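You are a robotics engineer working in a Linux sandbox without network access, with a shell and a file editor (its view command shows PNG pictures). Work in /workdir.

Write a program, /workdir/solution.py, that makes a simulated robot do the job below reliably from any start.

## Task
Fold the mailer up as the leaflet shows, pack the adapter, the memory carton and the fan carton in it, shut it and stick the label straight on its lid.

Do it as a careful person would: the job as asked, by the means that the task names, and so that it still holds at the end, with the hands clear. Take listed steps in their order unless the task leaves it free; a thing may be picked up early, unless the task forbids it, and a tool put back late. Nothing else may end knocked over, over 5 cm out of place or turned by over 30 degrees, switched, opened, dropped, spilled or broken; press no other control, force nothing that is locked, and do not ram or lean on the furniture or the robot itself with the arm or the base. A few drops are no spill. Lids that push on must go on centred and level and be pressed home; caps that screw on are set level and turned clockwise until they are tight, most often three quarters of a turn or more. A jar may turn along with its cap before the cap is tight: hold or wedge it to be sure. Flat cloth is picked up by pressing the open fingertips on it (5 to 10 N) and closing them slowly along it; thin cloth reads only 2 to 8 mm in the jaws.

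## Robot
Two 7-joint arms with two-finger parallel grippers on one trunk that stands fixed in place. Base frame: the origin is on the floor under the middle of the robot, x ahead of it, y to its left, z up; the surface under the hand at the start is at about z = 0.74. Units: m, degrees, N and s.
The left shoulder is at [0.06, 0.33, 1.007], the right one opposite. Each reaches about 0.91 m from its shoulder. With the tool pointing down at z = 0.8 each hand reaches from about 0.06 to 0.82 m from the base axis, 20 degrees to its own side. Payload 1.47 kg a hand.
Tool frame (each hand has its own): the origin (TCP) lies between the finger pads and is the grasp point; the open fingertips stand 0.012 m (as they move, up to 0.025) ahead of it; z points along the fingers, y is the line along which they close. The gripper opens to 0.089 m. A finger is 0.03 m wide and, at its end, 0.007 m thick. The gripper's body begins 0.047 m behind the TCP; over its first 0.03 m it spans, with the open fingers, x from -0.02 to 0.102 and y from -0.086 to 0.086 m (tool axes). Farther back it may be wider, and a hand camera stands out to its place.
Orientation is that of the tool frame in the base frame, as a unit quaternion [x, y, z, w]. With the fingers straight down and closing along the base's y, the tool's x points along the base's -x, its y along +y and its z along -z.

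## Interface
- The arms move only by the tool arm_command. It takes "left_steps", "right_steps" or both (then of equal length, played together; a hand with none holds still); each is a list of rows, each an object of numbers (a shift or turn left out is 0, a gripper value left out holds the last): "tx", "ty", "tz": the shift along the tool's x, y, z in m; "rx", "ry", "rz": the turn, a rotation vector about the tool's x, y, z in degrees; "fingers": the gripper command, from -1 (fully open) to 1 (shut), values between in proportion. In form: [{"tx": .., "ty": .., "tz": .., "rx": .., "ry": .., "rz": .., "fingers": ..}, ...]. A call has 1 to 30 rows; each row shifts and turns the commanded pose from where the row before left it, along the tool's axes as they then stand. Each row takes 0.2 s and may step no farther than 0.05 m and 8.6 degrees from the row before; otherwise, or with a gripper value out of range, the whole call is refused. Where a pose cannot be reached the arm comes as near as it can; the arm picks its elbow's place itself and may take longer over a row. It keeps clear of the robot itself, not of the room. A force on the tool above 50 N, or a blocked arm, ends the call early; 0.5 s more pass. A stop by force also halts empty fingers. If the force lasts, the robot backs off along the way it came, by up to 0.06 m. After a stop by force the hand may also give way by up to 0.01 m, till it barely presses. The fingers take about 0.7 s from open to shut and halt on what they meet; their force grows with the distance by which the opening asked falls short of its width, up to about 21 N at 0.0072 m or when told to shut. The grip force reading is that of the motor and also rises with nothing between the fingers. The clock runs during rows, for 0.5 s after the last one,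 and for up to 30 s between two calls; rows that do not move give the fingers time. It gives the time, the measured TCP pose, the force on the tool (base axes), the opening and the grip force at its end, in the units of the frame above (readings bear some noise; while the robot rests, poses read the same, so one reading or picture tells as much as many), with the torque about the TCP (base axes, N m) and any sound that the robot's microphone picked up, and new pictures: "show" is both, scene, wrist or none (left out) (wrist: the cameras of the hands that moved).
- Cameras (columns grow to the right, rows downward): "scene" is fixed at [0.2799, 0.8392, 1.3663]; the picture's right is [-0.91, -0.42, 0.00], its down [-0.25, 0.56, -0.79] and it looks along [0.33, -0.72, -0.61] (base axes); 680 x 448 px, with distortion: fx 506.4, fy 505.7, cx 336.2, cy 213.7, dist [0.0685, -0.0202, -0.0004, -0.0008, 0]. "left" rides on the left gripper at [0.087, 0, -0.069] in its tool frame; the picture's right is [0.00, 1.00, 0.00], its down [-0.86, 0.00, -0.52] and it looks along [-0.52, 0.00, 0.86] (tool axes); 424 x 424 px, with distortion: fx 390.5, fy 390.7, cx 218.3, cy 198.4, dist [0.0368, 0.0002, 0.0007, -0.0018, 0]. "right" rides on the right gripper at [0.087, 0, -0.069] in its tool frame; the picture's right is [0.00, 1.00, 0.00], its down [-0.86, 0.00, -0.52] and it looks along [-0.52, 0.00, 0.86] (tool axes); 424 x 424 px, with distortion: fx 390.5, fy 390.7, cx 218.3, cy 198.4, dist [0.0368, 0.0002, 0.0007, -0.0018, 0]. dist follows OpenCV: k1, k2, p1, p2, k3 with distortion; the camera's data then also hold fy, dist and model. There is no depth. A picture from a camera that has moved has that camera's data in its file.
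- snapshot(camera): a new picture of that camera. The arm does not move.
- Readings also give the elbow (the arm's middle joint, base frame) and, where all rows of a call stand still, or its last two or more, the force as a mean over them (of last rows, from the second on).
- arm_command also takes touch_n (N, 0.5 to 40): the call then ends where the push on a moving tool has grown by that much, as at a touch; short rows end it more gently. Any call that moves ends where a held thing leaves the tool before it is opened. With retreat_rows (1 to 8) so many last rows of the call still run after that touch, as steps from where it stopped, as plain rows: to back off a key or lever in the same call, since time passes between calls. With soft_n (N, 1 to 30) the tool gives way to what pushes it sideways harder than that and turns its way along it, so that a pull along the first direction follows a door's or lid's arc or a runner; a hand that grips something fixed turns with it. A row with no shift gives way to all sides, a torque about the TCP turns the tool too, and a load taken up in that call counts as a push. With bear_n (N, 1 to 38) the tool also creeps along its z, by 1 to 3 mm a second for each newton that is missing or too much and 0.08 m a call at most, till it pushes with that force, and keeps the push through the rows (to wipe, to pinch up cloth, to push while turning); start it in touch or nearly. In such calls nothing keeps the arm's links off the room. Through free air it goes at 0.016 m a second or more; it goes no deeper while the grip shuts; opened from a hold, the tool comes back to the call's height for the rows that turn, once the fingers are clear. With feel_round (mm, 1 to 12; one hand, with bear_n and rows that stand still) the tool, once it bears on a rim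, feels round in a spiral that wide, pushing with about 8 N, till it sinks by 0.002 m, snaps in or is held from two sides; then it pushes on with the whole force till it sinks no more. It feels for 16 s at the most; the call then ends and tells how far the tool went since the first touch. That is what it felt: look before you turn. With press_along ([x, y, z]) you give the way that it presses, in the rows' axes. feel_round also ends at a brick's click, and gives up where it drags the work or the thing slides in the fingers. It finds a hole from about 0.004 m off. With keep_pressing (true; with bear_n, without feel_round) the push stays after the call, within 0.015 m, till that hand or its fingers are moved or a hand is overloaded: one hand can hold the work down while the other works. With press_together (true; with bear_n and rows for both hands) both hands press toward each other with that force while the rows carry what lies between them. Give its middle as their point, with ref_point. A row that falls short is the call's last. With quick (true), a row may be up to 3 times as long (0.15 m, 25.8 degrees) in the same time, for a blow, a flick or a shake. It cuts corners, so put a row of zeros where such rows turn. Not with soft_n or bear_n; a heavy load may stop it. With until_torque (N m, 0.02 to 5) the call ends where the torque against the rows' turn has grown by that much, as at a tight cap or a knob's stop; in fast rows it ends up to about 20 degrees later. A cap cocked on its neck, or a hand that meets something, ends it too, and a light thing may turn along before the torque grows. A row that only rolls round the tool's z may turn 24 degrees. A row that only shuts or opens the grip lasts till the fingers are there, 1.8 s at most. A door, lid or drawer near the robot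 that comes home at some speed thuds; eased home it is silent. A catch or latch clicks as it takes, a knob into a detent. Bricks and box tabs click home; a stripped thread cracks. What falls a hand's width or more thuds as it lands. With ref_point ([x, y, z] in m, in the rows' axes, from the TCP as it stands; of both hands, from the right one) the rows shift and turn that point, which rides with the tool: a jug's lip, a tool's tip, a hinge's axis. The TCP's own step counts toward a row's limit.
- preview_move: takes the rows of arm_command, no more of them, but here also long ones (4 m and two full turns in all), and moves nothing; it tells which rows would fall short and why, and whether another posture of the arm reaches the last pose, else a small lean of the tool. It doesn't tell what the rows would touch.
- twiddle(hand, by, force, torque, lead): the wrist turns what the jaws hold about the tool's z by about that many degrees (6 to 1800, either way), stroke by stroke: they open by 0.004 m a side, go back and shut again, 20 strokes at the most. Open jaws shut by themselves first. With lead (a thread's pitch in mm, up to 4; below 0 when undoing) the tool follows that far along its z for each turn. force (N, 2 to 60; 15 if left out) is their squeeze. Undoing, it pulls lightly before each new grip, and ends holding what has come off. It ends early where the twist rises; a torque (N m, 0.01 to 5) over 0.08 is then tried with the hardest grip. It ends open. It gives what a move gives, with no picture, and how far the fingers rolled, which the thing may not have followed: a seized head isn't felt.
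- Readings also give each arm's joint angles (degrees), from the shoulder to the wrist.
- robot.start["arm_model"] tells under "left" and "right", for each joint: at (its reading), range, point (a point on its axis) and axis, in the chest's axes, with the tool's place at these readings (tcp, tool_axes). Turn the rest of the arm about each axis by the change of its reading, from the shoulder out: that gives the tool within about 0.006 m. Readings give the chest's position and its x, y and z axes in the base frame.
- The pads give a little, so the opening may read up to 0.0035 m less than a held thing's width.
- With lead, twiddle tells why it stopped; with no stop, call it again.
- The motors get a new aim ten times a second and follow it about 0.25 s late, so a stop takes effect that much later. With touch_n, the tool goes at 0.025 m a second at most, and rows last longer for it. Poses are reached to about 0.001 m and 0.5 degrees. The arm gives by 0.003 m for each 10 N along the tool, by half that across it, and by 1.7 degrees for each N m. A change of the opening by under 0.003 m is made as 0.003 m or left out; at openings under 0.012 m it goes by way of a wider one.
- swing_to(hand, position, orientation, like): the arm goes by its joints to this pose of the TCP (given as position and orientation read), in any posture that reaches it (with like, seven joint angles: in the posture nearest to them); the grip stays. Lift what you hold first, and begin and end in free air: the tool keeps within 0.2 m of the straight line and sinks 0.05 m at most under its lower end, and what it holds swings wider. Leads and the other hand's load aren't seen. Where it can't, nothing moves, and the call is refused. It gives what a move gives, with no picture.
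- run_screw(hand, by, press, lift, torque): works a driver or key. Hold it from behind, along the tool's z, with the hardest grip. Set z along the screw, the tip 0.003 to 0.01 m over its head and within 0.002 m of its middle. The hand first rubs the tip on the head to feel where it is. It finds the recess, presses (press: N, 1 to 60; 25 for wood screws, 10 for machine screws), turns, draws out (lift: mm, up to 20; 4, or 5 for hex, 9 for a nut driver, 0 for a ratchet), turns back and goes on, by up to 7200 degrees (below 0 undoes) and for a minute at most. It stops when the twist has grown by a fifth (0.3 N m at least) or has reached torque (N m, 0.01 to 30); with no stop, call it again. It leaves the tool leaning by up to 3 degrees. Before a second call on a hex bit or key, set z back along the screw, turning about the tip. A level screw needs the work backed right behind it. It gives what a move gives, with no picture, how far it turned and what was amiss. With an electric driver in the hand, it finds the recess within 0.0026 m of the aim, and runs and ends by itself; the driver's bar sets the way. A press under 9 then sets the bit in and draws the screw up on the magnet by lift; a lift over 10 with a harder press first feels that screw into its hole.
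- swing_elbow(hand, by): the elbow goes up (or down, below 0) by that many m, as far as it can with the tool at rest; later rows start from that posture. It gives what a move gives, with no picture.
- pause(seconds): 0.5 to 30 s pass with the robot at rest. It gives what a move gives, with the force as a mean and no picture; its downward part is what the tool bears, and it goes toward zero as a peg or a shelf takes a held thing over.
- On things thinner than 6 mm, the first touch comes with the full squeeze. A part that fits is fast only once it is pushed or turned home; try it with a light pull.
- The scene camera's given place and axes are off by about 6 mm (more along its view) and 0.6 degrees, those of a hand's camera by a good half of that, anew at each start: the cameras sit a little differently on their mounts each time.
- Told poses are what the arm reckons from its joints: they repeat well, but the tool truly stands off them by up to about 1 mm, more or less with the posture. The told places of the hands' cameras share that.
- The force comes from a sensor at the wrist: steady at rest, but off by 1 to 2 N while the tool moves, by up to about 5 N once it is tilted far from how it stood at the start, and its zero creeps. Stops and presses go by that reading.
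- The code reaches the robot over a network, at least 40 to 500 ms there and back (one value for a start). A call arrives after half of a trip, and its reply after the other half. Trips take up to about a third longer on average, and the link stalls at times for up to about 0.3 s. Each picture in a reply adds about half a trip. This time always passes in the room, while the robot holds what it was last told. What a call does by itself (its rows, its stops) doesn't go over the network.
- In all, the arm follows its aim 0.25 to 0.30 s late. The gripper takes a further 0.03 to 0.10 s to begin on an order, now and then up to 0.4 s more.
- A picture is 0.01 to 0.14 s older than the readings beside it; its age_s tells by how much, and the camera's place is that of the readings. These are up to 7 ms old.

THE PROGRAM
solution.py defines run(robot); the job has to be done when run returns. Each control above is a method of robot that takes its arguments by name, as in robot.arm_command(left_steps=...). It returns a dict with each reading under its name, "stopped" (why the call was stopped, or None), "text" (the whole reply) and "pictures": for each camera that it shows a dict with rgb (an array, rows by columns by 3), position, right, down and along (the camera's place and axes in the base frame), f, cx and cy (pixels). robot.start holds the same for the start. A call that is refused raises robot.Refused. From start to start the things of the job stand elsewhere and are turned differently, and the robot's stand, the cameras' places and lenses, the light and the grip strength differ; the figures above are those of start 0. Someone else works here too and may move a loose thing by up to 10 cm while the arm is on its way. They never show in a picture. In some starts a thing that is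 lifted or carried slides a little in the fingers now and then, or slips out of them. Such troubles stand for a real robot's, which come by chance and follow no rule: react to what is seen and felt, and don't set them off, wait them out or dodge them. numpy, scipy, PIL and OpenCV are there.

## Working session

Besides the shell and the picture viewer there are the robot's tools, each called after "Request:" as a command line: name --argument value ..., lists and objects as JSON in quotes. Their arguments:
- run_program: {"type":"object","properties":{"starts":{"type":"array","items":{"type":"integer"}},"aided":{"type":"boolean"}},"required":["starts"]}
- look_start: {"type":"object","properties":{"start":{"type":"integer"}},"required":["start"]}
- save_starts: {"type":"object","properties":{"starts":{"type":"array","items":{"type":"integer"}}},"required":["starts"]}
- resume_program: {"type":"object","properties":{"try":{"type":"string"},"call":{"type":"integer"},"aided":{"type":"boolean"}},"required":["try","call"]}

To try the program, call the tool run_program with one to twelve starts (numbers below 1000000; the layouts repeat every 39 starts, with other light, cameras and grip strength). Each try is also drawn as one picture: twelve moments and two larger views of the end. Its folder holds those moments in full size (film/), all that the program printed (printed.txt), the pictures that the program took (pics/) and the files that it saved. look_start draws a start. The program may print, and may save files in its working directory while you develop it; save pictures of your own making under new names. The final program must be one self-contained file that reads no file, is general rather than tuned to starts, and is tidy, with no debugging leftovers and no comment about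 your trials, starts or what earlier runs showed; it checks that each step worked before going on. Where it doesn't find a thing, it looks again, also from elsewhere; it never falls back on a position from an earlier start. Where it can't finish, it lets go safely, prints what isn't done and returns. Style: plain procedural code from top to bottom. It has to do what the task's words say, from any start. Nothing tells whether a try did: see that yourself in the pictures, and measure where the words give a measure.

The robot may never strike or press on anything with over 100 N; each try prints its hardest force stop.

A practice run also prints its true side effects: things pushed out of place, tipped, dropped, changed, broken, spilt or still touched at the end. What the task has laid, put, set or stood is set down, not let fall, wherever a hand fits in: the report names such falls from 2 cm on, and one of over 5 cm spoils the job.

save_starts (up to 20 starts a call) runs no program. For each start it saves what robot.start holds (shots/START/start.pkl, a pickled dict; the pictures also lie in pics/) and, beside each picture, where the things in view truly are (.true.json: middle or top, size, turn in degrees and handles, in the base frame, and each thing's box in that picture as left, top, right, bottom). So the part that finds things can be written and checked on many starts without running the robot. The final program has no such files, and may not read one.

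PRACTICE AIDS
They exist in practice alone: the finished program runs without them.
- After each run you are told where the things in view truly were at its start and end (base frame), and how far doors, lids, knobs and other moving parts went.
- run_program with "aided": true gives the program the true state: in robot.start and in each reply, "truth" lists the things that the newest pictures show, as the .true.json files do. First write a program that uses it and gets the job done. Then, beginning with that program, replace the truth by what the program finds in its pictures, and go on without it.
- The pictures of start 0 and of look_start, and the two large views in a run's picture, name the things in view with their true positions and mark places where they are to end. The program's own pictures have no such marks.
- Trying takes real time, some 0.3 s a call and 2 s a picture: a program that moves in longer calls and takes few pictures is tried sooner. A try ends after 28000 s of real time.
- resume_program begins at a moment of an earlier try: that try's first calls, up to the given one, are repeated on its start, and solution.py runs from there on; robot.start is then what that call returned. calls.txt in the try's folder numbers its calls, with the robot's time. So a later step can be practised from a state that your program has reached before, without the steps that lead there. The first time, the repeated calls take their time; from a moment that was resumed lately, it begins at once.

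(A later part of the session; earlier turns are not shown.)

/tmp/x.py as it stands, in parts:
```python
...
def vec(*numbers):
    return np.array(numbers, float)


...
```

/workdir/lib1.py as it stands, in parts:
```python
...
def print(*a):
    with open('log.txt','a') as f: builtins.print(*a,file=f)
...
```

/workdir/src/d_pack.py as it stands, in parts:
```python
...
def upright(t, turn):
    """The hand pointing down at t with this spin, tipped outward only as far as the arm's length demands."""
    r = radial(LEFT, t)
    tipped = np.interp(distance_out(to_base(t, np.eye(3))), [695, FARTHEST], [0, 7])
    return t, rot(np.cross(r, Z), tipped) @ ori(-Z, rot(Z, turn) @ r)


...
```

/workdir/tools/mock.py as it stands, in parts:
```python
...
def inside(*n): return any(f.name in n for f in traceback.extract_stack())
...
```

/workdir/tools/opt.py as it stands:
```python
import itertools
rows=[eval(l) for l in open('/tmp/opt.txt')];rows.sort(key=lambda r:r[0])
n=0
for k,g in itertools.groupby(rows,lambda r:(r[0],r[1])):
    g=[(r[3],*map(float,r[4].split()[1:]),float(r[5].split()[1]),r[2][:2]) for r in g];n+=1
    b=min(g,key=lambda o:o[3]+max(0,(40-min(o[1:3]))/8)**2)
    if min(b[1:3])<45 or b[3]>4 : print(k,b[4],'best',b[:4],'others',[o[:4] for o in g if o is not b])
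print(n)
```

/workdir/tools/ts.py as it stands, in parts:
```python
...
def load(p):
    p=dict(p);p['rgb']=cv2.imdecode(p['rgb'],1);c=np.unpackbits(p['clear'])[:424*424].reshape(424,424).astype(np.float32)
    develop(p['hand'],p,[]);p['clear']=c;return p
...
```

```bash
cd /workdir && cat src/a_motion.py && cat tools/mock.py && cat mk final && wc -l src/*.py
```

```text
"""Folds a mailer from its flat blank, packs three items in it, shuts it and sticks the label on its lid.

Lengths are in mm and angles in degrees (joint angles in radians). A pose is a pair of a place and a matrix of axes.
A hand is named by its side s, and its place is that of its shut fingertips. Hand poses are given in the work frame,
which lies in the middle of the mailer's base: x to the right, y toward the lid, z up. A way is a list of hand poses,
each with an opening of the fingers if that changes. Poses of the mailer and of the things are in the base frame.
"""
import re
from contextlib import suppress

import cv2
import numpy as np
from scipy.ndimage import map_coordinates
from scipy.optimize import minimize
from scipy.spatial.transform import Rotation

X, Y, Z = np.eye(3)
LEFT, RIGHT = -1, 1
HAND = {LEFT: 'left', RIGHT: 'right'}
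BENCH = (740 * Z, np.eye(3))
TIP = 24.2      # how far the shut fingertips stand ahead of the TCP
OPEN = 89       # the widest opening
EMPTY = 0.15    # shut fingers that read less than this hold nothing
HIGH_UP = 300   # a height at which a hand clears the upright lid
TRIES = 4

state = {}      # the robot, its last reply and all that has been seen; set up by begin()


class Trouble(Exception):
    """A step did not work."""


class FellShort(Trouble):
    """An arm could not take a pose."""


# ---------------------------------------------------------------- Geometry

def vec(*numbers):
    return np.array(numbers, float)


def unit(v):
    return np.asarray(v, float) / np.linalg.norm(v)


def cos(angle):
    return np.cos(np.radians(angle))


def sin(angle):
    return np.sin(np.radians(angle))


def rot(axis, angle):
    return cv2.Rodrigues(unit(axis) * np.radians(angle))[0]


def rotvec(R):
    return Rotation.from_matrix(R).as_rotvec()


def yaw_of(R):
    return np.degrees(np.arctan2(R[1, 0], R[0, 0]))


def pose_at(x, y, yaw, z=BENCH[0][2]):
    return vec(x, y, z), rot(Z, yaw)


def placed(pose, points):
    return pose[0] + points @ pose[1].T


def shifted(pose, by):
    return pose[0] + by, pose[1]


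def hinged(pose, point, axis, angle):
    Q = rot(axis, angle)
    return point + Q @ (pose[0] - point), Q @ pose[1]


def between(a, b, share):
    return a[0] + (b[0] - a[0]) * share, a[1] @ cv2.Rodrigues(rotvec(a[1].T @ b[1]) * share)[0]


def span(a, b, step):
    """Even steps from a (left out) to b."""
    return np.linspace(a, b, max(1, int(np.ceil(abs(b - a) / step))) + 1)[1:]


def poses_toward(a, b, step, turn):
    """Even poses from a (left out) to b, no farther apart than this step and this turn."""
    angle = np.degrees(np.linalg.norm(rotvec(a[1].T @ b[1])))
    count = max(1, np.ceil(max(np.linalg.norm(b[0] - a[0]) / step, angle / turn) - 1e-6))
    return [between(a, b, share) for share in span(0, 1, 1 / count)]


def rectangle(x0, x1, y0, y1):
    return [(x0, y0), (x1, y0), (x1, y1), (x0, y1)]


def along_outline(outline, step):
    ends = np.array(outline, float)
    return np.array([a + (b - a) * share for a, b in zip(ends, np.roll(ends, -1, 0))
                     for share in span(0, 1, step / np.linalg.norm(b - a))])


def at_heights(points, *heights):
    return np.vstack([np.c_[points, np.full(len(points), z)] for z in heights])


def ori(z, x):
    """Tool axes with the fingers along z and the camera as near x as can be."""
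    z = unit(z)
    x = unit(x - z * np.dot(x, z))
    return np.stack([x, np.cross(z, x), z], 1)


def leaning(s, out, near, camera):
    """Tool axes that point down, with the wrist tipped out to its own side and toward the robot by these angles."""
    return ori(rot(X, near) @ vec(-s * sin(out), 0, -cos(out)), camera)


def shortening(opening):
    """How far the fingertips stand behind their shut place at this opening."""
    return 54.26 - np.sqrt(55 ** 2 - (opening / 2 - 9) ** 2)


def standoff(n, R):
    """How far from the middle of a panel with normal n the shut fingertips stand when they touch it."""
    a, b, c = n @ R
    return 1.5 + 16 * abs(a) + max(6.5 * abs(b), 12.5 * abs(b) + 10 * c)


def to_base(t, R):
    origin, axes = state['frame']
    return origin + axes @ t, axes @ R


def to_work(p, R):
    origin, axes = state['frame']
    return (p - origin) @ axes, axes.T @ R


# ---------------------------------------------------------------- The arms' postures

LINKS = np.array([(0, 0, 0), (0, 0, 293), (52.5, 0, 0), (-77.5, 0, 342.5), (0, 0, 0), (-76, 0, 97),
                  (0, 0, 149.8 + TIP)])
LOW = np.radians([-175, -116, -175, -3, -175, -95, -175])
HIGH = np.radians([175, 118, 175, 181, 175, 178, 175])
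POSTURES = ((0, 0, 70), (-35, 0, 70), (35, 0, 70), (0, 70, 50), (0, -70, 50), (0, 120, -40), (0, -120, -40))


def shoulder(s):
    return vec(60, -330 * s, 1007)


def forward(s, q):
    """Fingertip place, tool axes, Jacobian and joint places of an arm."""
    R, p, places, axes = np.eye(3), shoulder(s), [], []
    for j in range(7):
        places.append(p)
        c, n = np.cos(q[j]), np.sin(q[j])
        if j % 2:
            axes.append(R[:, 1])
            R = R @ np.array([[c, 0, n], [0, 1, 0], [-n, 0, c]])
        else:
            axes.append(s * R[:, 2])
            R = R @ np.array([[c, -s * n, 0], [s * n, c, 0], [0, 0, 1]])
        p = p + R @ LINKS[j]
    places, axes = np.array(places), np.array(axes)
    return p, R * [-1, -1, 1], np.vstack([np.cross(axes, p - places).T, 300 * axes.T]), places


def inverse(s, goal, q, rounds=40):
    """Joint angles near q that reach a pose of the base frame, or None."""
    for _ in range(rounds):
        p, R, J, _ = forward(s, q)
        miss = np.r_[goal[0] - p, 300 * cv2.Rodrigues(goal[1] @ R.T)[0].ravel()]
        if miss @ miss < 1:
            return q
        change = J.T @ np.linalg.solve(J @ J.T + (10 + 0.3 * miss @ miss) * np.eye(6), miss)
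        q = np.clip(q + change * min(1, 0.4 / abs(change).max()), LOW + 0.05, HIGH - 0.05)
    return None


def awkwardness(s, q):
    """Grows near joint limits and singular postures, with a stretched arm, a low elbow and a low or flipped wrist."""
    if q is None:
        return np.inf
    J, places = forward(s, q)[2:]
    near = np.maximum(0, 0.6 - np.minimum(q - LOW, HIGH - q)) / 0.3
    stiff = max(0, 60 - np.linalg.svd(J, compute_uv=False)[-1]) / 18
    stretched = max(0, 0.95 - q[3]) / 0.2
    elbow = (1300 - places[3][2]) / 60 + abs(q[2]) / 3
    wrist = max(0, 900 - places[5][2]) / 40 + 2 * (q[5] < 0)
    return near @ near + stiff ** 2 + stretched ** 2 + elbow + wrist


def posture_for(s, way):
    """The least awkwardness with which an arm follows a whole way, and the joint angles to begin it with."""
    way = [to_base(*pose[:2]) for pose in way]
    dense = [pose for a, b in zip(way, way[1:]) for pose in poses_toward(a, b, 30, 6)]
    x, y, _ = way[0][0] - shoulder(s)
    bearing = s * np.degrees(np.arctan2(y, x))
    best = (np.inf, None)
    for swivel, wrist, pitch in POSTURES:
        for roll in (-90, 90):
            q = first = inverse(s, way[0], np.radians([bearing - swivel, 15, swivel, 110, wrist, pitch, roll]))
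            worst = awkwardness(s, q)
            for pose in dense:
                if worst >= best[0]:
                    break
                q = inverse(s, pose, q, 12)
                worst = max(worst, awkwardness(s, q))
            if worst < best[0]:
                best = (worst, first)
    return best


def easiest(choices, ways_of, handicap=0):
    """The choice (a hand and more arguments of ways_of) whose ways go most easily; later ones bear a handicap."""
    costs = [posture_for(choice[0], sum(ways_of(*choice), []))[0] + k * handicap for k, choice in enumerate(choices)]
    return choices[np.argmin(costs)]


def from_shoulder(s, t):
    return (t - to_work(shoulder(s), np.eye(3))[0]) * [1, 1, 0]


def radial(s, t):
    return unit(from_shoulder(s, t))


def drawn_in(s, t, reach=540):
    """The place t, drawn toward the shoulder till it is within easy reach."""
    return t - radial(s, t) * max(0, np.linalg.norm(from_shoulder(s, t)) - reach)


def hover(s):
    """Where a hand waits, beside and above the mailer."""
    return drawn_in(s, vec(230 * s, -40, HIGH_UP))


def above(t, height=HIGH_UP):
    return vec(t[0], t[1], max(t[2], height))


# ---------------------------------------------------------------- Readings and moves

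def reading(s, what):
    return np.array(state['reply'][f'{HAND[s]}_{what}'])


def measured(s):
    """The measured pose of a hand in the base frame."""
    R = Rotation.from_quat(reading(s, 'orientation')).as_matrix()
    return 1000 * reading(s, 'position') + TIP * R[:, 2], R


def aim(s):
    """The commanded pose of a hand."""
    return to_work(*state['aim'][s])


def tip(s):
    """The measured place of a hand."""
    return to_work(*measured(s))[0]


def width(s):
    return 1000 * reading(s, 'width')


def command(s, rows, **options):
    state['reply'] = state['robot'].arm_command(**{HAND[s] + '_steps': rows}, **options)
    return state['reply']


def fingers(opening):
    return {} if opening is None else {'fingers': float(np.clip(1 - opening / 44.45, -1, 1))}


def row(a, b):
    """The command row that leads from one pose to the next."""
    shift = a[1].T @ (b[0] - a[0] - TIP * (b[1][:, 2] - a[1][:, 2])) / 1000
    turn = np.degrees(rotvec(a[1].T @ b[1]))
    return dict(zip(('tx', 'ty', 'tz', 'rx', 'ry', 'rz'), np.r_[shift, turn].tolist()), **fingers(b[2]))


def path(s, way, step=35, turn=7, laden=False, **options):
    """Takes a hand along a way. Returns whether a touch ended it."""
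    poses = [state['aim'][s]]
    for pose in way:
        opening = pose[2] if len(pose) > 2 else None
        poses += [(p, R, opening) for p, R in poses_toward(poses[-1], to_base(*pose[:2]), step, turn)]
    poses = poses[1:]
    while poses:
        rows = [row(a, b) for a, b in zip([state['aim'][s]] + poses, poses[:30])]
        reply = command(s, rows, **options)
        stopped, short = reply['stopped'], 'short' in reply['text']
        state['aim'][s] = measured(s) if stopped or short else poses[len(rows) - 1][:2]
        trace([s])  #D
        if short:
            raise FellShort('an arm fell short of its aim')
        if stopped and 'left the tool' in stopped:
            if laden:
                raise Trouble('a thing slipped out of the fingers')
            # Card that springs away from the fingers also ends a call: go on from that row.
            rest = poses[int((re.findall(r'row (\d+)', stopped) or [len(rows)])[0]) - 1:]
            return path(s, [(*to_work(p, R), opening) for p, R, opening in rest], step, turn, **options)
        if stopped:
            if 'as much as was asked' not in stopped:
                raise Trouble('a hand met something')
            return True
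        poses = poses[30:]
    return False


def go(s, t, R=None, opening=None, **options):
    return path(s, [(t, aim(s)[1] if R is None else R, opening)], **options)


def grip(s, opening):
    """Drives the fingers to an opening. Returns the width at which they halt."""
    command(s, [fingers(opening)])
    trace([s])  #D
    return width(s)


def pause(seconds):
    state['reply'] = state['robot'].pause(seconds=seconds)


def swing(s, pose, q):
    """Takes an arm by its joints to a pose, in the posture nearest to q."""
    p, R = to_base(*pose)
    state['reply'] = state['robot'].swing_to(hand=HAND[s], position=((p - TIP * R[:, 2]) / 1000).tolist(),
                                             orientation=Rotation.from_matrix(R).as_quat().tolist(),
                                             like=np.degrees(q).tolist())
    state['aim'][s] = measured(s) if state['reply']['stopped'] else (p, R)
    trace([s])  #D


def enter(s, way, opening, via=None, step=45):
    """Brings a raised hand to the start of a way, in a posture that suits all of it."""
    via = (hover(s) if via is None else via, way[0][1])
    _, q = posture_for(s, [via] + way)
    if q is None:
        raise Trouble('a place is out of reach')
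    if _ > 6: log('enter', s, 'cost %.1f' % _, np.degrees(q).round())  #D
    try:
        swing(s, via, q)
    except state['robot'].Refused:
        log('refused', state['robot'].n)  #D
        go(s, aim(s)[0] + [80 * s, 0, 100])
        swing(s, shifted(via, [80 * s, 0, 100]), q)
        go(s, *via)
    go(s, *way[0][:2], opening, step=step)


def withdraw(s, distance=70):
    """Draws a hand back along its fingers."""
    t, R = aim(s)
    with suppress(FellShort):
        go(s, t - distance * R[:, 2])
    state['aim'][s] = measured(s)


def park(s):
    """Raises a hand and takes it aside; where the arm cannot go straight, it changes its posture."""
    try:
        go(s, above(aim(s)[0], 200), step=45)
        go(s, hover(s), opening=OPEN, step=45)
    except FellShort:
        with suppress(FellShort):
            go(s, above(aim(s)[0]))
        enter(s, [(hover(s), ori(-Z, Y))], OPEN)


def press(s, t, push, level=False):
    """Presses down at t and keeps pressing; with level, the hand rolls till both fingers bear."""
    go(s, t + 8 * Z)
    if not go(s, t - 15 * Z, touch_n=4):
        raise Trouble('the fingers felt no card')
    twist = 0
    for _ in range(4 if level else 1):
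        down = (-Z @ aim(s)[1]).tolist()
        command(s, [{'rx': 2 * twist}] + [{}] * 5, bear_n=push, keep_pressing=True, press_along=down)
        if state['reply']['stopped']: log('press', _, state['reply']['stopped'][:150])  #D
        state['aim'][s] = measured(s)
        twist = float(reading(s, 'torque') @ state['aim'][s][1][:, 0])
    if state['reply']['stopped']:
        raise Trouble('the card gave way under the fingers')
import sys,glob,pickle,os;sys.path.insert(0,'tools')
from lay import things as true_things
EDGES={0:(353,7),1:(359,-9),2:(389,-10),3:(428,-6),4:(302,11),5:(383,0),6:(362,10),7:(470,0),8:(419,11),9:(410,1),10:(398,-5),11:(395,-1),12:(404,14),16:(473,-11),17:(437,30),28:(326,-16)}
import re,json;EDGES={**{int(k):tuple(v) for k,v in json.load(open('tools/edges.json')).items()},**EDGES}
for f in glob.glob('runs/*/log.txt'):
    m=re.search(r'edge (\d+) (-?\d+)',open(f).read())
    if m: EDGES[int(re.search(r'start(\d+)',f)[1])%39]=int(m[1]),int(m[2])
exec(open(os.environ.get('SOL','solution.py')).read())
CALLS=[]
PIC=pickle.load(open('runs/076_start7/m01.pkl','rb'))['pics'][0];PIC['rgb']=cv2.imdecode(PIC['rgb'],1)
NEAR={};Q={};WID={};LIM=float(os.environ.get('LIM',17.5))
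def edge_points(parts): return np.vstack([a+(b-a)*k for P in parts for a in P for b in P for k in(0,.25,.5)])
def hand_shape(opening):
    gap, end = opening / 2, -shortening(opening)
    parts = [at_heights(rectangle(-28, 28, -62, 62), -72, -200), at_heights(rectangle(-55, 105, -25, 25), -92, -146)]
    for side in (1, -1):
        parts.append(at_heights(rectangle(-17, 17, side * gap, side * (gap + 14)), end + 1, end - 41))
        parts.append(np.vstack([parts[-1][4:], at_heights(rectangle(-20, 20, side * gap, side * (gap + 50)), end - 61)]))
    return parts
HP={w:np.unique(edge_points(hand_shape(w)).round(),axis=0) for w in range(0,100,10)}
def boxes():
    l=tp('label');yield 'feeder',l,vec(0,41,-37.5),vec(59,55,37.5)
    if not inside('lay_label'): yield 'feeder',l,vec(0,0,0),vec(51,46,1)
    for n in ITEMS:
        if np.linalg.norm(WHERE[n][0]-tp(n)[0])<1 and not inside('bring','rake'): yield 'item',tp(n),vec(0,0,-15),vec(*ITEMS[n][:2],30)/2
    m=tp('memory carton')
    if not inside('bring','rake'): yield 'tray',(m[0]*[1,1,0]+744.5*Z,m[1]),0,vec(56,120,4.5)
def who(): return ([f.name for f in traceback.extract_stack() if f.name not in('go','path','f','g','arm_command','near','who','check','swing_to','enter','withdraw','park','swing','moved','carry','pin','look','press')])[-1]
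CLOUD={}
def near(tag,P,r=0):
    if '-c' in sys.argv and tag!='card': W=(P-state['frame'][0])@state['frame'][1];CLOUD.setdefault((who(),r),[]).append(W[W[:,2]-r<85])
    for n,pose,c,h in boxes():
        e=abs((P-pose[0])@pose[1]-c)-h;d=(np.linalg.norm(np.maximum(e,0),axis=1)+np.minimum(e.max(1),0)-r).min()
        if d<(12 if tag!='card' else 4) and not(n=='feeder' and d>1 and inside('peel_label')): k=who()+':'+tag+'/'+n;NEAR[k]=min(NEAR.get(k,99),d)
def arm_points(s):
    p,R,_,pl=forward(s,Q[s]);k=np.linspace(0,1,8)[:,None]
    return np.vstack([pl[3]+(pl[5]-pl[3])*k,p-R[:,2]*(120+170*k)])
def check(s,p,R,w):
    p=1000*p+TIP*R[:,2]
    if s in Q:
        q=inverse(s,p,R,Q[s]) if 'SOL' in os.environ else inverse(s,(p,R),Q[s])
        if q is None: NEAR[who()+':ik%d'%s]=0
        else:
            Q[s]=q;sv=np.linalg.svd(forward(s,q)[2],compute_uv=False)[-1]
            if sv<16: k=who()+('.park' if inside('park') else '.wd' if inside('withdraw') else '.enter' if inside('enter') else '')+':sv%d'%s;NEAR[k]=min(NEAR.get(k,99),sv)
            if '-q' in sys.argv and sv<22: print(who(),to_work(p,R)[0].round(),to_work(p,R)[1][:,2],np.degrees(q).round(),'%.0f'%sv)
        if p[2]<950: near('arm',arm_points(s),55)
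        if -s in Q:
            d=np.linalg.norm(arm_points(s)[:,None]-arm_points(-s),axis=2).min()-110
            if d<25: k=who()+':arms';NEAR[k]=min(NEAR.get(k,99),d)
            WID[s]=w;H={a:placed(forward(a,Q[a])[:2],HP[int(round(WID.get(a,.089)*100))*10]) for a in HAND}
            if np.linalg.norm(H[1].mean(0)-H[-1].mean(0))<520:
                from scipy.spatial import cKDTree
                T={a:cKDTree(H[a]) for a in HAND}
                for tag,d in (('hh',T[1].query(H[-1])[0].min()),('hRaL',T[1].query(arm_points(-1))[0].min()-55),('hLaR',T[-1].query(arm_points(1))[0].min()-55)):
                    if d<LIM: k=who()+('.park' if inside('park') else '.wd' if inside('withdraw') else '.enter' if inside('enter') else '')+':'+tag;NEAR[k]=min(NEAR.get(k,99),d)
                    if '-h' in sys.argv and d<60 and inside(*os.environ.get('IN','crease_walls').split()): print(who(),s,to_work(p,R)[0].round(),np.degrees(Q[s]).round(),tag,'%.0f'%d)
    if p[2]<900: near('hand',placed((p,R),HP[int(round(w*100))*10]))
def moved(a,b,angles):
    P=np.vstack(folded(angles))
    for k in np.linspace(.1,1,10): near('card',placed(between(a,b,k),P))
class Mock:
    class Refused(Exception): pass
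    def __init__(me):
        me.p={h:(vec(.45,-.3*s,1.05),ori(-Z,-X)) for s,h in HAND.items()};me.w={h:.089 for h in me.p};me.t=0;me.start=me.out()
    def out(me,stopped=None):
        CALLS.append((who(),me.t,np.r_[[np.r_[1000*me.p[h][0],100*me.p[h][1].ravel(),1000*me.w[h]] for h in me.p]]))
        o=dict(stopped=stopped,text='',clock=me.t,heard=None)
        for h,(p,R) in me.p.items(): o.update({h+'_position':p.tolist(),h+'_orientation':Rotation.from_matrix(R).as_quat(),h+'_contact_force':[0,0,0],h+'_torque':[0,0,0],h+'_width':max(me.w[h]+.004*inside('bring'),.008 if inside('roll_side') else .003 if 'label' not in ''.join(f.name for f in traceback.extract_stack()) else .0004),h+'_grasp_force':10,h+'_joint angles':[0]*7})
        return o
    def arm_command(me,**k):
        for h in me.p:
            for r in k.get(h+'_steps',[]):
                p,R=me.p[h];d=vec(*[r.get(a,0) for a in('tx','ty','tz')]);w=vec(*[r.get(a,0) for a in('rx','ry','rz')])
                if np.linalg.norm(d)>.05 or np.linalg.norm(w)>8.6: raise me.Refused('row')
                me.p[h]=p+R@d,R@cv2.Rodrigues(np.radians(w))[0];me.t+=.2
                if 'fingers' in r: me.w[h]=(1-r['fingers'])*.04445
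                check(1 if h=='right' else -1,*me.p[h],me.w[h])
        me.t+=.7;o=me.out('changed by as much as was asked' if 'touch_n' in k and not inside('bring','rake','fold_ears') else None)
        if o['stopped']: o['heard']='click, click'
        return o
    def pause(me,seconds): me.t+=seconds;return me.out()
    def swing_to(me,hand,position,orientation,like=None): me.t+=3;me.p[hand]=vec(*position),Rotation.from_quat(orientation).as_matrix();s=1 if hand=='right' else -1;Q[s]=np.radians(like);check(s,*me.p[hand],me.w[hand]);return me.out()
    def snapshot(me,camera): return {**me.out(),'pictures':{camera:dict(PIC)}}
REAL='-v' in sys.argv
def stub(name,f):
    old=globals()[name]
    def g(*a,**k):
        if REAL: old(*a,**k)
        return f(*a,**k)
    globals()[name]=g
def tp(n): t=TT[n];return pose_at(1000*t['centre'][0],1000*t['centre'][1],t['yaw'],740 if n=='mailer' else 1000*t['foot_top_z'][1])
def inside(*n): return any(f.name in n for f in traceback.extract_stack())
stub('search_mailer',lambda *a:tp('mailer'));stub('fit_mailer',lambda pics,angles,pose,free=(),**k:(pose,{**{n:0 for n in free},**angles},1))
stub('fit_creases',lambda pics,angles,pose,free:(pose,{**{n:0 for n in free},**angles},1))
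stub('find_edge',lambda p:((placed(pose_at(0,0,EDGES[L][1]-90),EDGES[L][0]*Y),rot(Z,EDGES[L][1]-90)),9))
stub('search_thing',lambda n,pic,near,reach:(1,WHERE.get(n,(near,state['frame'][1]))))
stub('fit_thing',lambda n,pics,pose:(1 if not inside('look_inside') or np.linalg.norm(to_work(*pose)[0])<90 else 0,pose))
def wrap(name,after):
    old=globals()[name]
    def g(*a): o=old(*a);after(*a);return o
    globals()[name]=g
wrap('rake',lambda n,pose:(OUT.append('rake'),WHERE.update({n:shifted(pose,-(distance_out(pose)-690)*unit((pose[0]-[60,330,0])*[1,1,0]))})))
wrap('bring',lambda n,pose,x:WHERE.update({n:to_base(vec(x,0,20),rot(Z,90))}));wrap('slide_left',lambda n,a,x:WHERE.update({n:to_base(vec(x,0,20),rot(Z,90))}))
def wrap2(name):
    old=globals()[name]
    def g(*a): f=state['frame'];o=old(*a);moved(f,state['frame'],{**state['angles'],**({'front':66,'back':36} if inside('crease_walls') else {})});return o
    globals()[name]=g
wrap2('carry');wrap2('drag_blank')
def log(*a):
    if a[0]=='enter' and float(a[2][5:])>6: OUT.append('%s%d:%s'%([f.name for f in traceback.extract_stack() if f.name not in('enter','log','g','look')][-1],a[1],a[2][5:]))
    elif a[0]=='option': open('/tmp/opt.txt','a').write(repr((L,a[1],a[2].tolist(),*a[3:]))+'\n')
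    elif a[0].startswith(('TROUBLE','pinch','retry')): OUT.append(' '.join(map(str,a[:6])))
def mark(n):
    if n in('survey','crease_walls','fold_side') and '-s' in sys.argv: OUT.append('%s(%.0f,%.0f,%.0f)'%(n[0].upper(),*state['frame'][0][:2],yaw_of(state['frame'][1])))
def report(*a):pass
report_thing=trace=report;TRIES=1
ALL=pickle.load(open('tools/all.pkl','rb'))
def remix(L):
    g=np.random.default_rng(L)
    def bench(k,n): (e,a),T=ALL[k];p=1000*np.r_[T[n]['centre'][:2],0]@rot(Z,a);m=1000*np.r_[T['mailer']['centre'][:2],0]@rot(Z,a);return vec(p[0]-e,p[1]-m[1]*(n!='mailer'),T[n]['yaw']-a)
    while 1:
        A,B,C,D=g.integers(39,size=4);e,a=ALL[A][0]+g.normal(size=2)*(12,3);EDGES[L]=e,a;T={}
        def put(n,b,off=0): p=(rot(Z,a)@vec(b[0]+e,b[1],0)+rot(Z,a+b[2])@Y*off)/1000;T[n]={**ALL[0][1][n],'centre':[*p[:2],0],'yaw':b[2]+a};return pose_at(*1000*p[:2],b[2]+a)
        m=bench(B,'mailer');m[1]=bench(A,'mailer')[1];m+=g.normal(size=3)*(6,20,4);M=put('mailer',m)
        t=bench(C,'memory carton')+[0,m[1],0]+g.normal(size=3)*(10,12,6);Tr=put('memory carton',t);ad=put('adapter',t,76);fa=put('fan carton',t,-81)
        F=put('label',bench(D,'label')+[0,m[1],0]+g.normal(size=3)*(8,12,5))
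        P=placed(M,np.vstack(folded({})))
        if (abs((P-Tr[0])@Tr[1]+6*Y)[:,:2]<(62,126)).all(1).any() or (abs((P-F[0])@F[1]-37*Y)[:,:2]<(66,66)).all(1).any(): continue
        if max(distance_out(ad),distance_out(fa))>850: continue
        return T
for L in [int(a) for a in sys.argv[1:] if a.isdigit()] or sorted(EDGES):
    TT=ALL[L][1] if L<39 else remix(L);OUT=[]
    WHERE={n:tp(n) for n in [*ITEMS,'label']};state.clear();NEAR.clear();Q.clear();r=Mock();t=time.time();run(r);print(L,*OUT,*([np.round(EDGES[L]),state['frame'][0],round(yaw_of(state['frame'][1])),tp('label')[0],tp('memory carton')[0]] if '-s' in sys.argv else []),*['%s=%.0f'%kv for kv in NEAR.items()],flush=True)

if '-c' in sys.argv: pickle.dump(CLOUD,open('/tmp/cloud.pkl','wb'))

if 'DUMP' in os.environ: pickle.dump(CALLS,open(os.environ['DUMP'],'wb'))
#!/bin/bash
# usage: ./mk run_file [try call]
cd /workdir; cat src/a_motion.py src/dbg.py $(ls src/[b-y]_*.py) $1 > solution.py
python3 - "$2" "$3" >> solution.py <<'P'
import sys,glob
t,n=sys.argv[1:]
print('RESUME =',(int(n),open(glob.glob(f'runs/{t}*/state{n}.pkl')[0],'rb').read()) if t else None)
P
python3 -c "import ast;ast.parse(open('solution.py').read())"
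#!/usr/bin/env python3
# builds the final solution.py (no debug lines) and lints it
import glob,ast,re,sys,builtins
t=''.join(open(f).read().rstrip('\n')+'\n' for f in sorted(glob.glob('/workdir/src/[a-y]_*.py')))
t=''.join(l for l in t.splitlines(True) if not l.rstrip().endswith('#D'))
open(sys.argv[1] if sys.argv[1:] else '/workdir/solution.py','w').write(t)
tree=ast.parse(t)
loads={n.id for n in ast.walk(tree) if isinstance(n,ast.Name) and isinstance(n.ctx,ast.Load)}
defs={n.id for n in ast.walk(tree) if isinstance(n,ast.Name) and not isinstance(n.ctx,ast.Load)}|{n.name for n in ast.walk(tree) if isinstance(n,(ast.FunctionDef,ast.ClassDef,ast.ExceptHandler)) and n.name}|{n.asname or n.name for n in ast.walk(tree) if isinstance(n,ast.alias)}|{n.arg for n in ast.walk(tree) if isinstance(n,ast.arg)}
print('unused',defs-loads,'undefined',loads-defs-set(dir(builtins)))
import symtable
def walk(tb,G):
    for s in tb.get_symbols():
        if tb.get_type()!='module' and s.is_global() and s.get_name() not in G and not hasattr(builtins,s.get_name()): print('undefined',tb.get_name(),s.get_name())
    for c in tb.get_children(): walk(c,G)
tb=symtable.symtable(t,'s','exec');ns={};exec(t,ns);walk(tb,ns)
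print(len(t.splitlines()),'lines; long:',[i+1 for i,l in enumerate(t.splitlines()) if len(l)>120],'blank',re.findall(r'\n{4,}',t))
  397 src/a_motion.py
  301 src/b_vision.py
  161 src/b_zlook.py
  321 src/c_fold.py
  167 src/d_pack.py
   65 src/dbg.py
   88 src/e_lid.py
  116 src/f_label.py
   81 src/g_run.py
 1697 total
```

```bash
cd /workdir && python3 tools/opt.py; cat src/g_run.py
```

```text
(1, 'adapter') [-208.0, 226.0] best (-91, 151.0, 23.0, 2.6) others [(89, 199.0, 1.0, 2.6)]
(1, 'memory carton') [-220.0, 151.0] best (-91, 76.0, 20.0, 1.5) others [(89, 148.0, 5.0, 1.6)]
(1, 'fan carton') [-233.0, 71.0] best (-91, 4.0, 4.0, 1.1) others [(89, 127.0, 3.0, 1.2)]
(2, 'memory carton') [-119.0, 224.0] best (-163, 60.0, 60.0, 4.2) others [(17, 195.0, 11.0, 3.3)]
(2, 'fan carton') [-38.0, 228.0] best (-157, 64.0, 59.0, 5.2) others [(23, 199.0, 9.0, 4.6)]
(3, 'fan carton') [-212.0, 216.0] best (-102, 119.0, 28.0, 3.1) others [(78, 196.0, 12.0, 3.1)]
(3, 'memory carton') [-199.0, 211.0] best (-100, 114.0, 27.0, 3.0) others [(80, 186.0, 12.0, 3.0)]
(3, 'adapter') [-187.0, 209.0] best (-99, 112.0, 27.0, 3.0) others [(81, 178.0, 12.0, 3.0)]
(10, 'adapter') [-208.0, 38.0] best (-76, 22.0, 22.0, 1.0) others [(104, 103.0, 10.0, 0.9)]
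(10, 'memory carton') [-205.0, 114.0] best (-78, 54.0, 14.0, 1.3) others [(102, 113.0, 4.0, 1.5)]
(10, 'fan carton') [-204.0, 195.0] best (-79, 135.0, 18.0, 2.1) others [(101, 168.0, 5.0, 2.1)]
(11, 'memory carton') [-322.0, 223.0] best (-11, 264.0, 32.0, 2.5) others [(169, 210.0, 15.0, 3.5)]
(11, 'fan carton') [-242.0, 210.0] best (-4, 207.0, 9.0, 2.3) others [(176, 130.0, 9.0, 4.0)]
(16, 'fan carton') [-207.0, 98.0] best (97, 109.0, 4.0, 2.6) others [(-83, 20.0, 2.0, 2.4)]
(16, 'memory carton') [-192.0, 177.0] best (-83, 100.0, 23.0, 4.6) others [(97, 150.0, 1.0, 4.6)]
(16, 'adapter') [-211.0, 140.0] best (-84, 63.0, 21.0, 3.1) others [(96, 135.0, 5.0, 3.3)]
(18, 'adapter') [-345.0, 281.0] best (-92, 248.0, 62.0, 4.9) others [(88, 325.0, 26.0, 4.9)]
(24, 'adapter') [-212.0, -57.0] best (126, 160.0, 44.0, 1.4) others [(-54, 102.0, 89.0, 1.4)]
(24, 'memory carton') [-224.0, 17.0] best (-59, 27.0, 27.0, 1.7) others [(121, 125.0, 16.0, 1.8)]
(24, 'fan carton') [-236.0, 98.0] best (-64, 53.0, 17.0, 1.9) others [(116, 133.0, 4.0, 2.0)]
(26, 'memory carton') [-236.0, 100.0] best (74, 137.0, 5.0, 1.3) others [(-106, 4.0, 4.0, 1.2)]
(26, 'fan carton') [-204.0, 174.0] best (-104, 72.0, 27.0, 1.9) others [(76, 158.0, 3.0, 1.9)]
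(27, 'adapter') [-294.0, 215.0] best (-9, 239.0, 22.0, 2.3) others [(171, 185.0, 12.0, 3.4)]
(28, 'adapter') [-169.0, 182.0] best (-96, 79.0, 31.0, 2.1) others [(84, 148.0, 11.0, 2.1)]
(28, 'memory carton') [-201.0, 113.0] best (84, 113.0, 5.0, 1.6) others [(-96, 10.0, 3.0, 1.5)]
(29, 'adapter') [-206.0, 223.0] best (-99, 133.0, 24.0, 2.8) others [(81, 198.0, 4.0, 2.8)]
(29, 'memory carton') [-229.0, 151.0] best (-100, 61.0, 23.0, 1.7) others [(80, 157.0, 8.0, 1.7)]
(29, 'fan carton') [-252.0, 73.0] best (-102, 22.0, 22.0, 1.2) others [(78, 146.0, 5.0, 1.3)]
(30, 'adapter') [-296.0, 224.0] best (-144, 124.0, 63.0, 4.4) others [(36, 259.0, 18.0, 4.3)]
(31, 'adapter') [-224.0, 81.0] best (-102, 21.0, 21.0, 1.3) others [(78, 120.0, 5.0, 1.4)]
(31, 'memory carton') [-189.0, 149.0] best (-100, 43.0, 30.0, 1.9) others [(80, 131.0, 0.0, 2.0)]
(31, 'fan carton') [-152.0, 221.0] best (-99, 115.0, 31.0, 3.8) others [(81, 181.0, 11.0, 3.8)]
(32, 'fan carton') [-375.0, 166.0] best (78, 290.0, 42.0, 2.4) others [(-102, 166.0, 89.0, 2.5)]
(33, 'adapter') [-230.0, 120.0] best (-58, 94.0, 11.0, 1.3) others [(122, 130.0, 5.0, 1.3)]
(33, 'memory carton') [-261.0, 189.0] best (-61, 169.0, 19.0, 2.0) others [(119, 192.0, 11.0, 2.0)]
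(33, 'fan carton') [-294.0, 263.0] best (-65, 250.0, 35.0, 3.6) others [(115, 266.0, 13.0, 3.8)]
(36, 'adapter') [-246.0, 74.0] best (-84, 12.0, 7.0, 0.9) others [(96, 140.0, 4.0, 1.0)]
(37, 'adapter') [-251.0, 51.0] best (-90, 23.0, 23.0, 0.9) others [(90, 144.0, 11.0, 0.9)]
(38, 'adapter') [-298.0, 273.0] best (-96, 208.0, 48.0, 4.1) others [(84, 290.0, 12.0, 4.1)]
117


# ---------------------------------------------------------------- The job

def begin(robot):
    state.update(
        robot=robot, reply=robot.start,
        frame=BENCH,                        # the work frame
        angles={},                          # how far each crease is folded
        edge=None,                          # the bench's near edge
        mount={}, grey={},                  # each hand camera's offset on its mount and its tint of the bench
        things={},                          # the pose of each loose thing's top, as last seen
        face=dict.fromkeys(LOOKS, 'top'),   # which face of it is up
        lifted={},                          # where each item was last picked up
        packed={},                          # the pose of each packed item, in the work frame
        labelled=False)
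    state['aim'] = {s: measured(s) for s in HAND}
    init(robot)  #D


def free_hands():
    """Sets down what is held, lets go and raises both hands."""
    for s in sorted(HAND, key=lambda s: -tip(s)[2]):
        state['aim'][s] = measured(s)
        if tip(s)[2] < 250:
            with suppress(Trouble, state['robot'].Refused):
                if reading(s, 'grasp_force') > 5 and 36 < width(s) < 58:
                    go(s, vec(*tip(s)[:2], 5), touch_n=5)
                if width(s) > EMPTY:
                    grip(s, max(30, width(s) + 10))
                withdraw(s)
                park(s)


def attempt(step, *arguments):
    """Does a step. After trouble it frees the hands, looks for the mailer again and tries anew."""
    DBG['step'] = DBG.get('step', 0) + 1  #D
    if DBG['step'] <= state.get('step', 0): return  #D
    for tried in range(TRIES):
        try:
            if tried and step is not survey:
                locate('front', 'back')
            step(*arguments)
            state['step'] = DBG['step']; mark(step.__name__)  #D
            return
        except (Trouble, state['robot'].Refused):
            trouble_seen()  #D
            free_hands()
            if tried == TRIES - 1:
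                raise


def run(robot):
    begin(robot)
    to_do = ['fold the mailer', *(f'pack the {name}' for name in ITEMS), 'shut the lid', 'stick the label on']
    try:
        attempt(survey)
        for name in (*ITEMS, 'label'):
            attempt(find_thing, name)

        attempt(crease_walls)
        attempt(overbend_back)
        attempt(fold_side, LEFT)
        attempt(fold_side, RIGHT)
        to_do.remove('fold the mailer')

        for name in packing_order():
            attempt(pack, name)
            to_do.remove(f'pack the {name}')

        attempt(bend_lid, LEFT)
        attempt(bend_lid, RIGHT)
        attempt(shut_lid)
        to_do.remove('shut the lid')

        attempt(lay_label)
        attempt(smooth_label)
        print('The mailer is folded, packed, shut and labelled.')
    except (Trouble, robot.Refused) as trouble:
        log('GAVE UP')  #D
        print(f'Stopped: {trouble}. Not done: {"; ".join(to_do)}.')
```

```bash
cd /workdir && ./ed <<'E'
@d_pack
        aside, front = vec(min(t[0], -250), t[1], 60), vec(-230, -20, 60)
        across += [upright(aside, (2 * first + last) / 3), upright((aside + front) / 2, (first + 2 * last) / 3),
                   upright(front, last), upright(front + [20, 0, 38], last), (vec(inside[0], -10, 98), level)]
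=>
        aside, front = vec(min(t[0], -285), t[1], 60), vec(-275, -20, 60)
        across += [upright(aside + (front - aside) * k / 3, first + (last - first) * k / 3) for k in range(4)]
        across += [upright(vec(-210, -20, 98), last), (vec(inside[0], -10, 98), level)]
E
./mk r1.py && rm -f /tmp/opt.txt && time ./mockall; python3 tools/opt.py
python3 - <<'P'
import pickle,numpy as np
ALL=pickle.load(open('tools/all.pkl','rb'))
print(ALL[0][1].keys())
for n,v in ALL[0][1].items(): print(n,{k:v[k] for k in v if k in('centre','size','yaw','foot_top_z')})
P
```

```text
0 fold_ears1:8.0
1 command:hand/feeder=5
3 rake look_round-1:7.8 rake-1:10.3 rake
4 fold_ears1:9.3 survey:arms=21 command:arms=21 command:hand/feeder=5 command:sv1=16
7 rake
10 command:hand/item=11
11 fold_ears1:7.8
12 fold_ears1:7.6
13 locate-1:6.8 fold_ears1:7.3
15 locate-1:6.3 hold_front1:8.7 command.enter:sv1=13
16 survey-1:7.2 survey-1:7.3 rake
17 look_round-1:8.4 look_round-1:8.4 survey:arms=-5 command:arms=-5
20 command:hand/feeder=10
22 command:hand/feeder=3
24 command:hand/item=9
25 fold_ears1:7.1
26 command:hand/feeder=2
27 fold_ears1:7.1
28 fold_ears-1:6.9 command:arm/feeder=7 command:hand/feeder=-2
31 fold_ears-1:6.6
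32 command:hand/item=11
34 fold_ears1:6.9
37 command:ik-1=0
38 command:hand/feeder=9
(2, 'adapter') [-195.0, 222.0] best (11, 202.0, 36.0, 2.7) others [(-169, 80.0, 80.0, 3.8)]
(2, 'memory carton') [-119.0, 224.0] best (17, 195.0, 36.0, 3.3) others [(-163, 60.0, 60.0, 4.2)]
(2, 'fan carton') [-38.0, 228.0] best (23, 199.0, 37.0, 4.6) others [(-157, 64.0, 64.0, 5.2)]
(10, 'memory carton') [-205.0, 114.0] best (-78, 54.0, 43.0, 1.3) others [(102, 113.0, 41.0, 1.4)]
(11, 'fan carton') [-242.0, 210.0] best (-4, 207.0, 39.0, 2.3) others [(176, 130.0, 39.0, 4.0)]
(16, 'fan carton') [-207.0, 98.0] best (97, 109.0, 42.0, 2.6) others [(-83, 20.0, 20.0, 2.3)]
(16, 'memory carton') [-192.0, 177.0] best (-83, 100.0, 49.0, 4.6) others [(97, 150.0, 37.0, 4.6)]
(18, 'adapter') [-345.0, 281.0] best (-92, 248.0, 76.0, 4.9) others [(88, 325.0, 50.0, 4.9)]
(24, 'fan carton') [-236.0, 98.0] best (116, 133.0, 43.0, 1.9) others [(-64, 53.0, 41.0, 1.9)]
(26, 'memory carton') [-236.0, 100.0] best (74, 137.0, 42.0, 1.2) others [(-106, 4.0, 4.0, 1.2)]
(27, 'adapter') [-294.0, 215.0] best (-9, 239.0, 41.0, 2.3) others [(171, 185.0, 40.0, 3.4)]
(28, 'memory carton') [-201.0, 113.0] best (84, 113.0, 41.0, 1.5) others [(-96, 10.0, 10.0, 1.5)]
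(29, 'fan carton') [-252.0, 73.0] best (78, 146.0, 44.0, 1.2) others [(-102, 22.0, 22.0, 1.2)]
(30, 'adapter') [-296.0, 224.0] best (36, 259.0, 40.0, 4.3) others [(-144, 124.0, 80.0, 4.4)]
(31, 'adapter') [-224.0, 81.0] best (78, 120.0, 43.0, 1.3) others [(-102, 21.0, 21.0, 1.3)]
(31, 'memory carton') [-189.0, 149.0] best (-100, 43.0, 43.0, 1.9) others [(80, 131.0, 39.0, 2.0)]
(33, 'adapter') [-230.0, 120.0] best (122, 130.0, 42.0, 1.3) others [(-58, 94.0, 40.0, 1.3)]
(33, 'memory carton') [-261.0, 189.0] best (-61, 169.0, 42.0, 2.0) others [(119, 192.0, 39.0, 2.0)]
(38, 'adapter') [-298.0, 273.0] best (-96, 208.0, 61.0, 4.1) others [(84, 290.0, 41.0, 4.1)]
117
dict_keys(['mailer', 'adapter', 'memory carton', 'fan carton', 'label'])
mailer {'centre': [0.518, 0.094, 0.741], 'size': [0.186, 0.118, 0.003], 'yaw': -49.0, 'foot_top_z': [0.74, 0.743]}
adapter {'centre': [0.559, 0.488, 0.758], 'size': [0.088, 0.044, 0.024], 'yaw': 87.0, 'foot_top_z': [0.746, 0.77]}
memory carton {'centre': [0.635, 0.484, 0.754], 'size': [0.078, 0.04, 0.017], 'yaw': 87.0, 'foot_top_z': [0.746, 0.763]}
fan carton {'centre': [0.716, 0.48, 0.755], 'size': [0.054, 0.054, 0.018], 'yaw': 87.0, 'foot_top_z': [0.746, 0.764]}
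label {'centre': [0.659, -0.167, 0.815], 'size': [0.102, 0.092, 0.0], 'yaw': -99.0, 'foot_top_z': [0.814, 0.816]}
real	5m42.411s
user	10m57.283s
sys	0m4.047s
```

```bash
cd /workdir && sed -i "s/not in('go','path','f','g','arm_command'/not in('command','go','path','f','g','arm_command'/" tools/mock.py && export OMP_NUM_THREADS=1 OPENBLAS_NUM_THREADS=1; (python3 tools/mock.py 37 28 10 24 | grep -v '^The' & python3 tools/mock.py 32 26 22 1 | grep -v '^The'; wait)
```

```text
32 fold_ears:hand/item=11
26 roll_side:hand/feeder=2
22 roll_side:hand/feeder=3
1 roll_side:hand/feeder=5
37 drag_blank:ik-1=0
28 fold_ears-1:6.9 overbend_back:arm/feeder=7 overbend_back:hand/feeder=-2
10 fold_ears:hand/item=11
24 roll_side:hand/item=9
```

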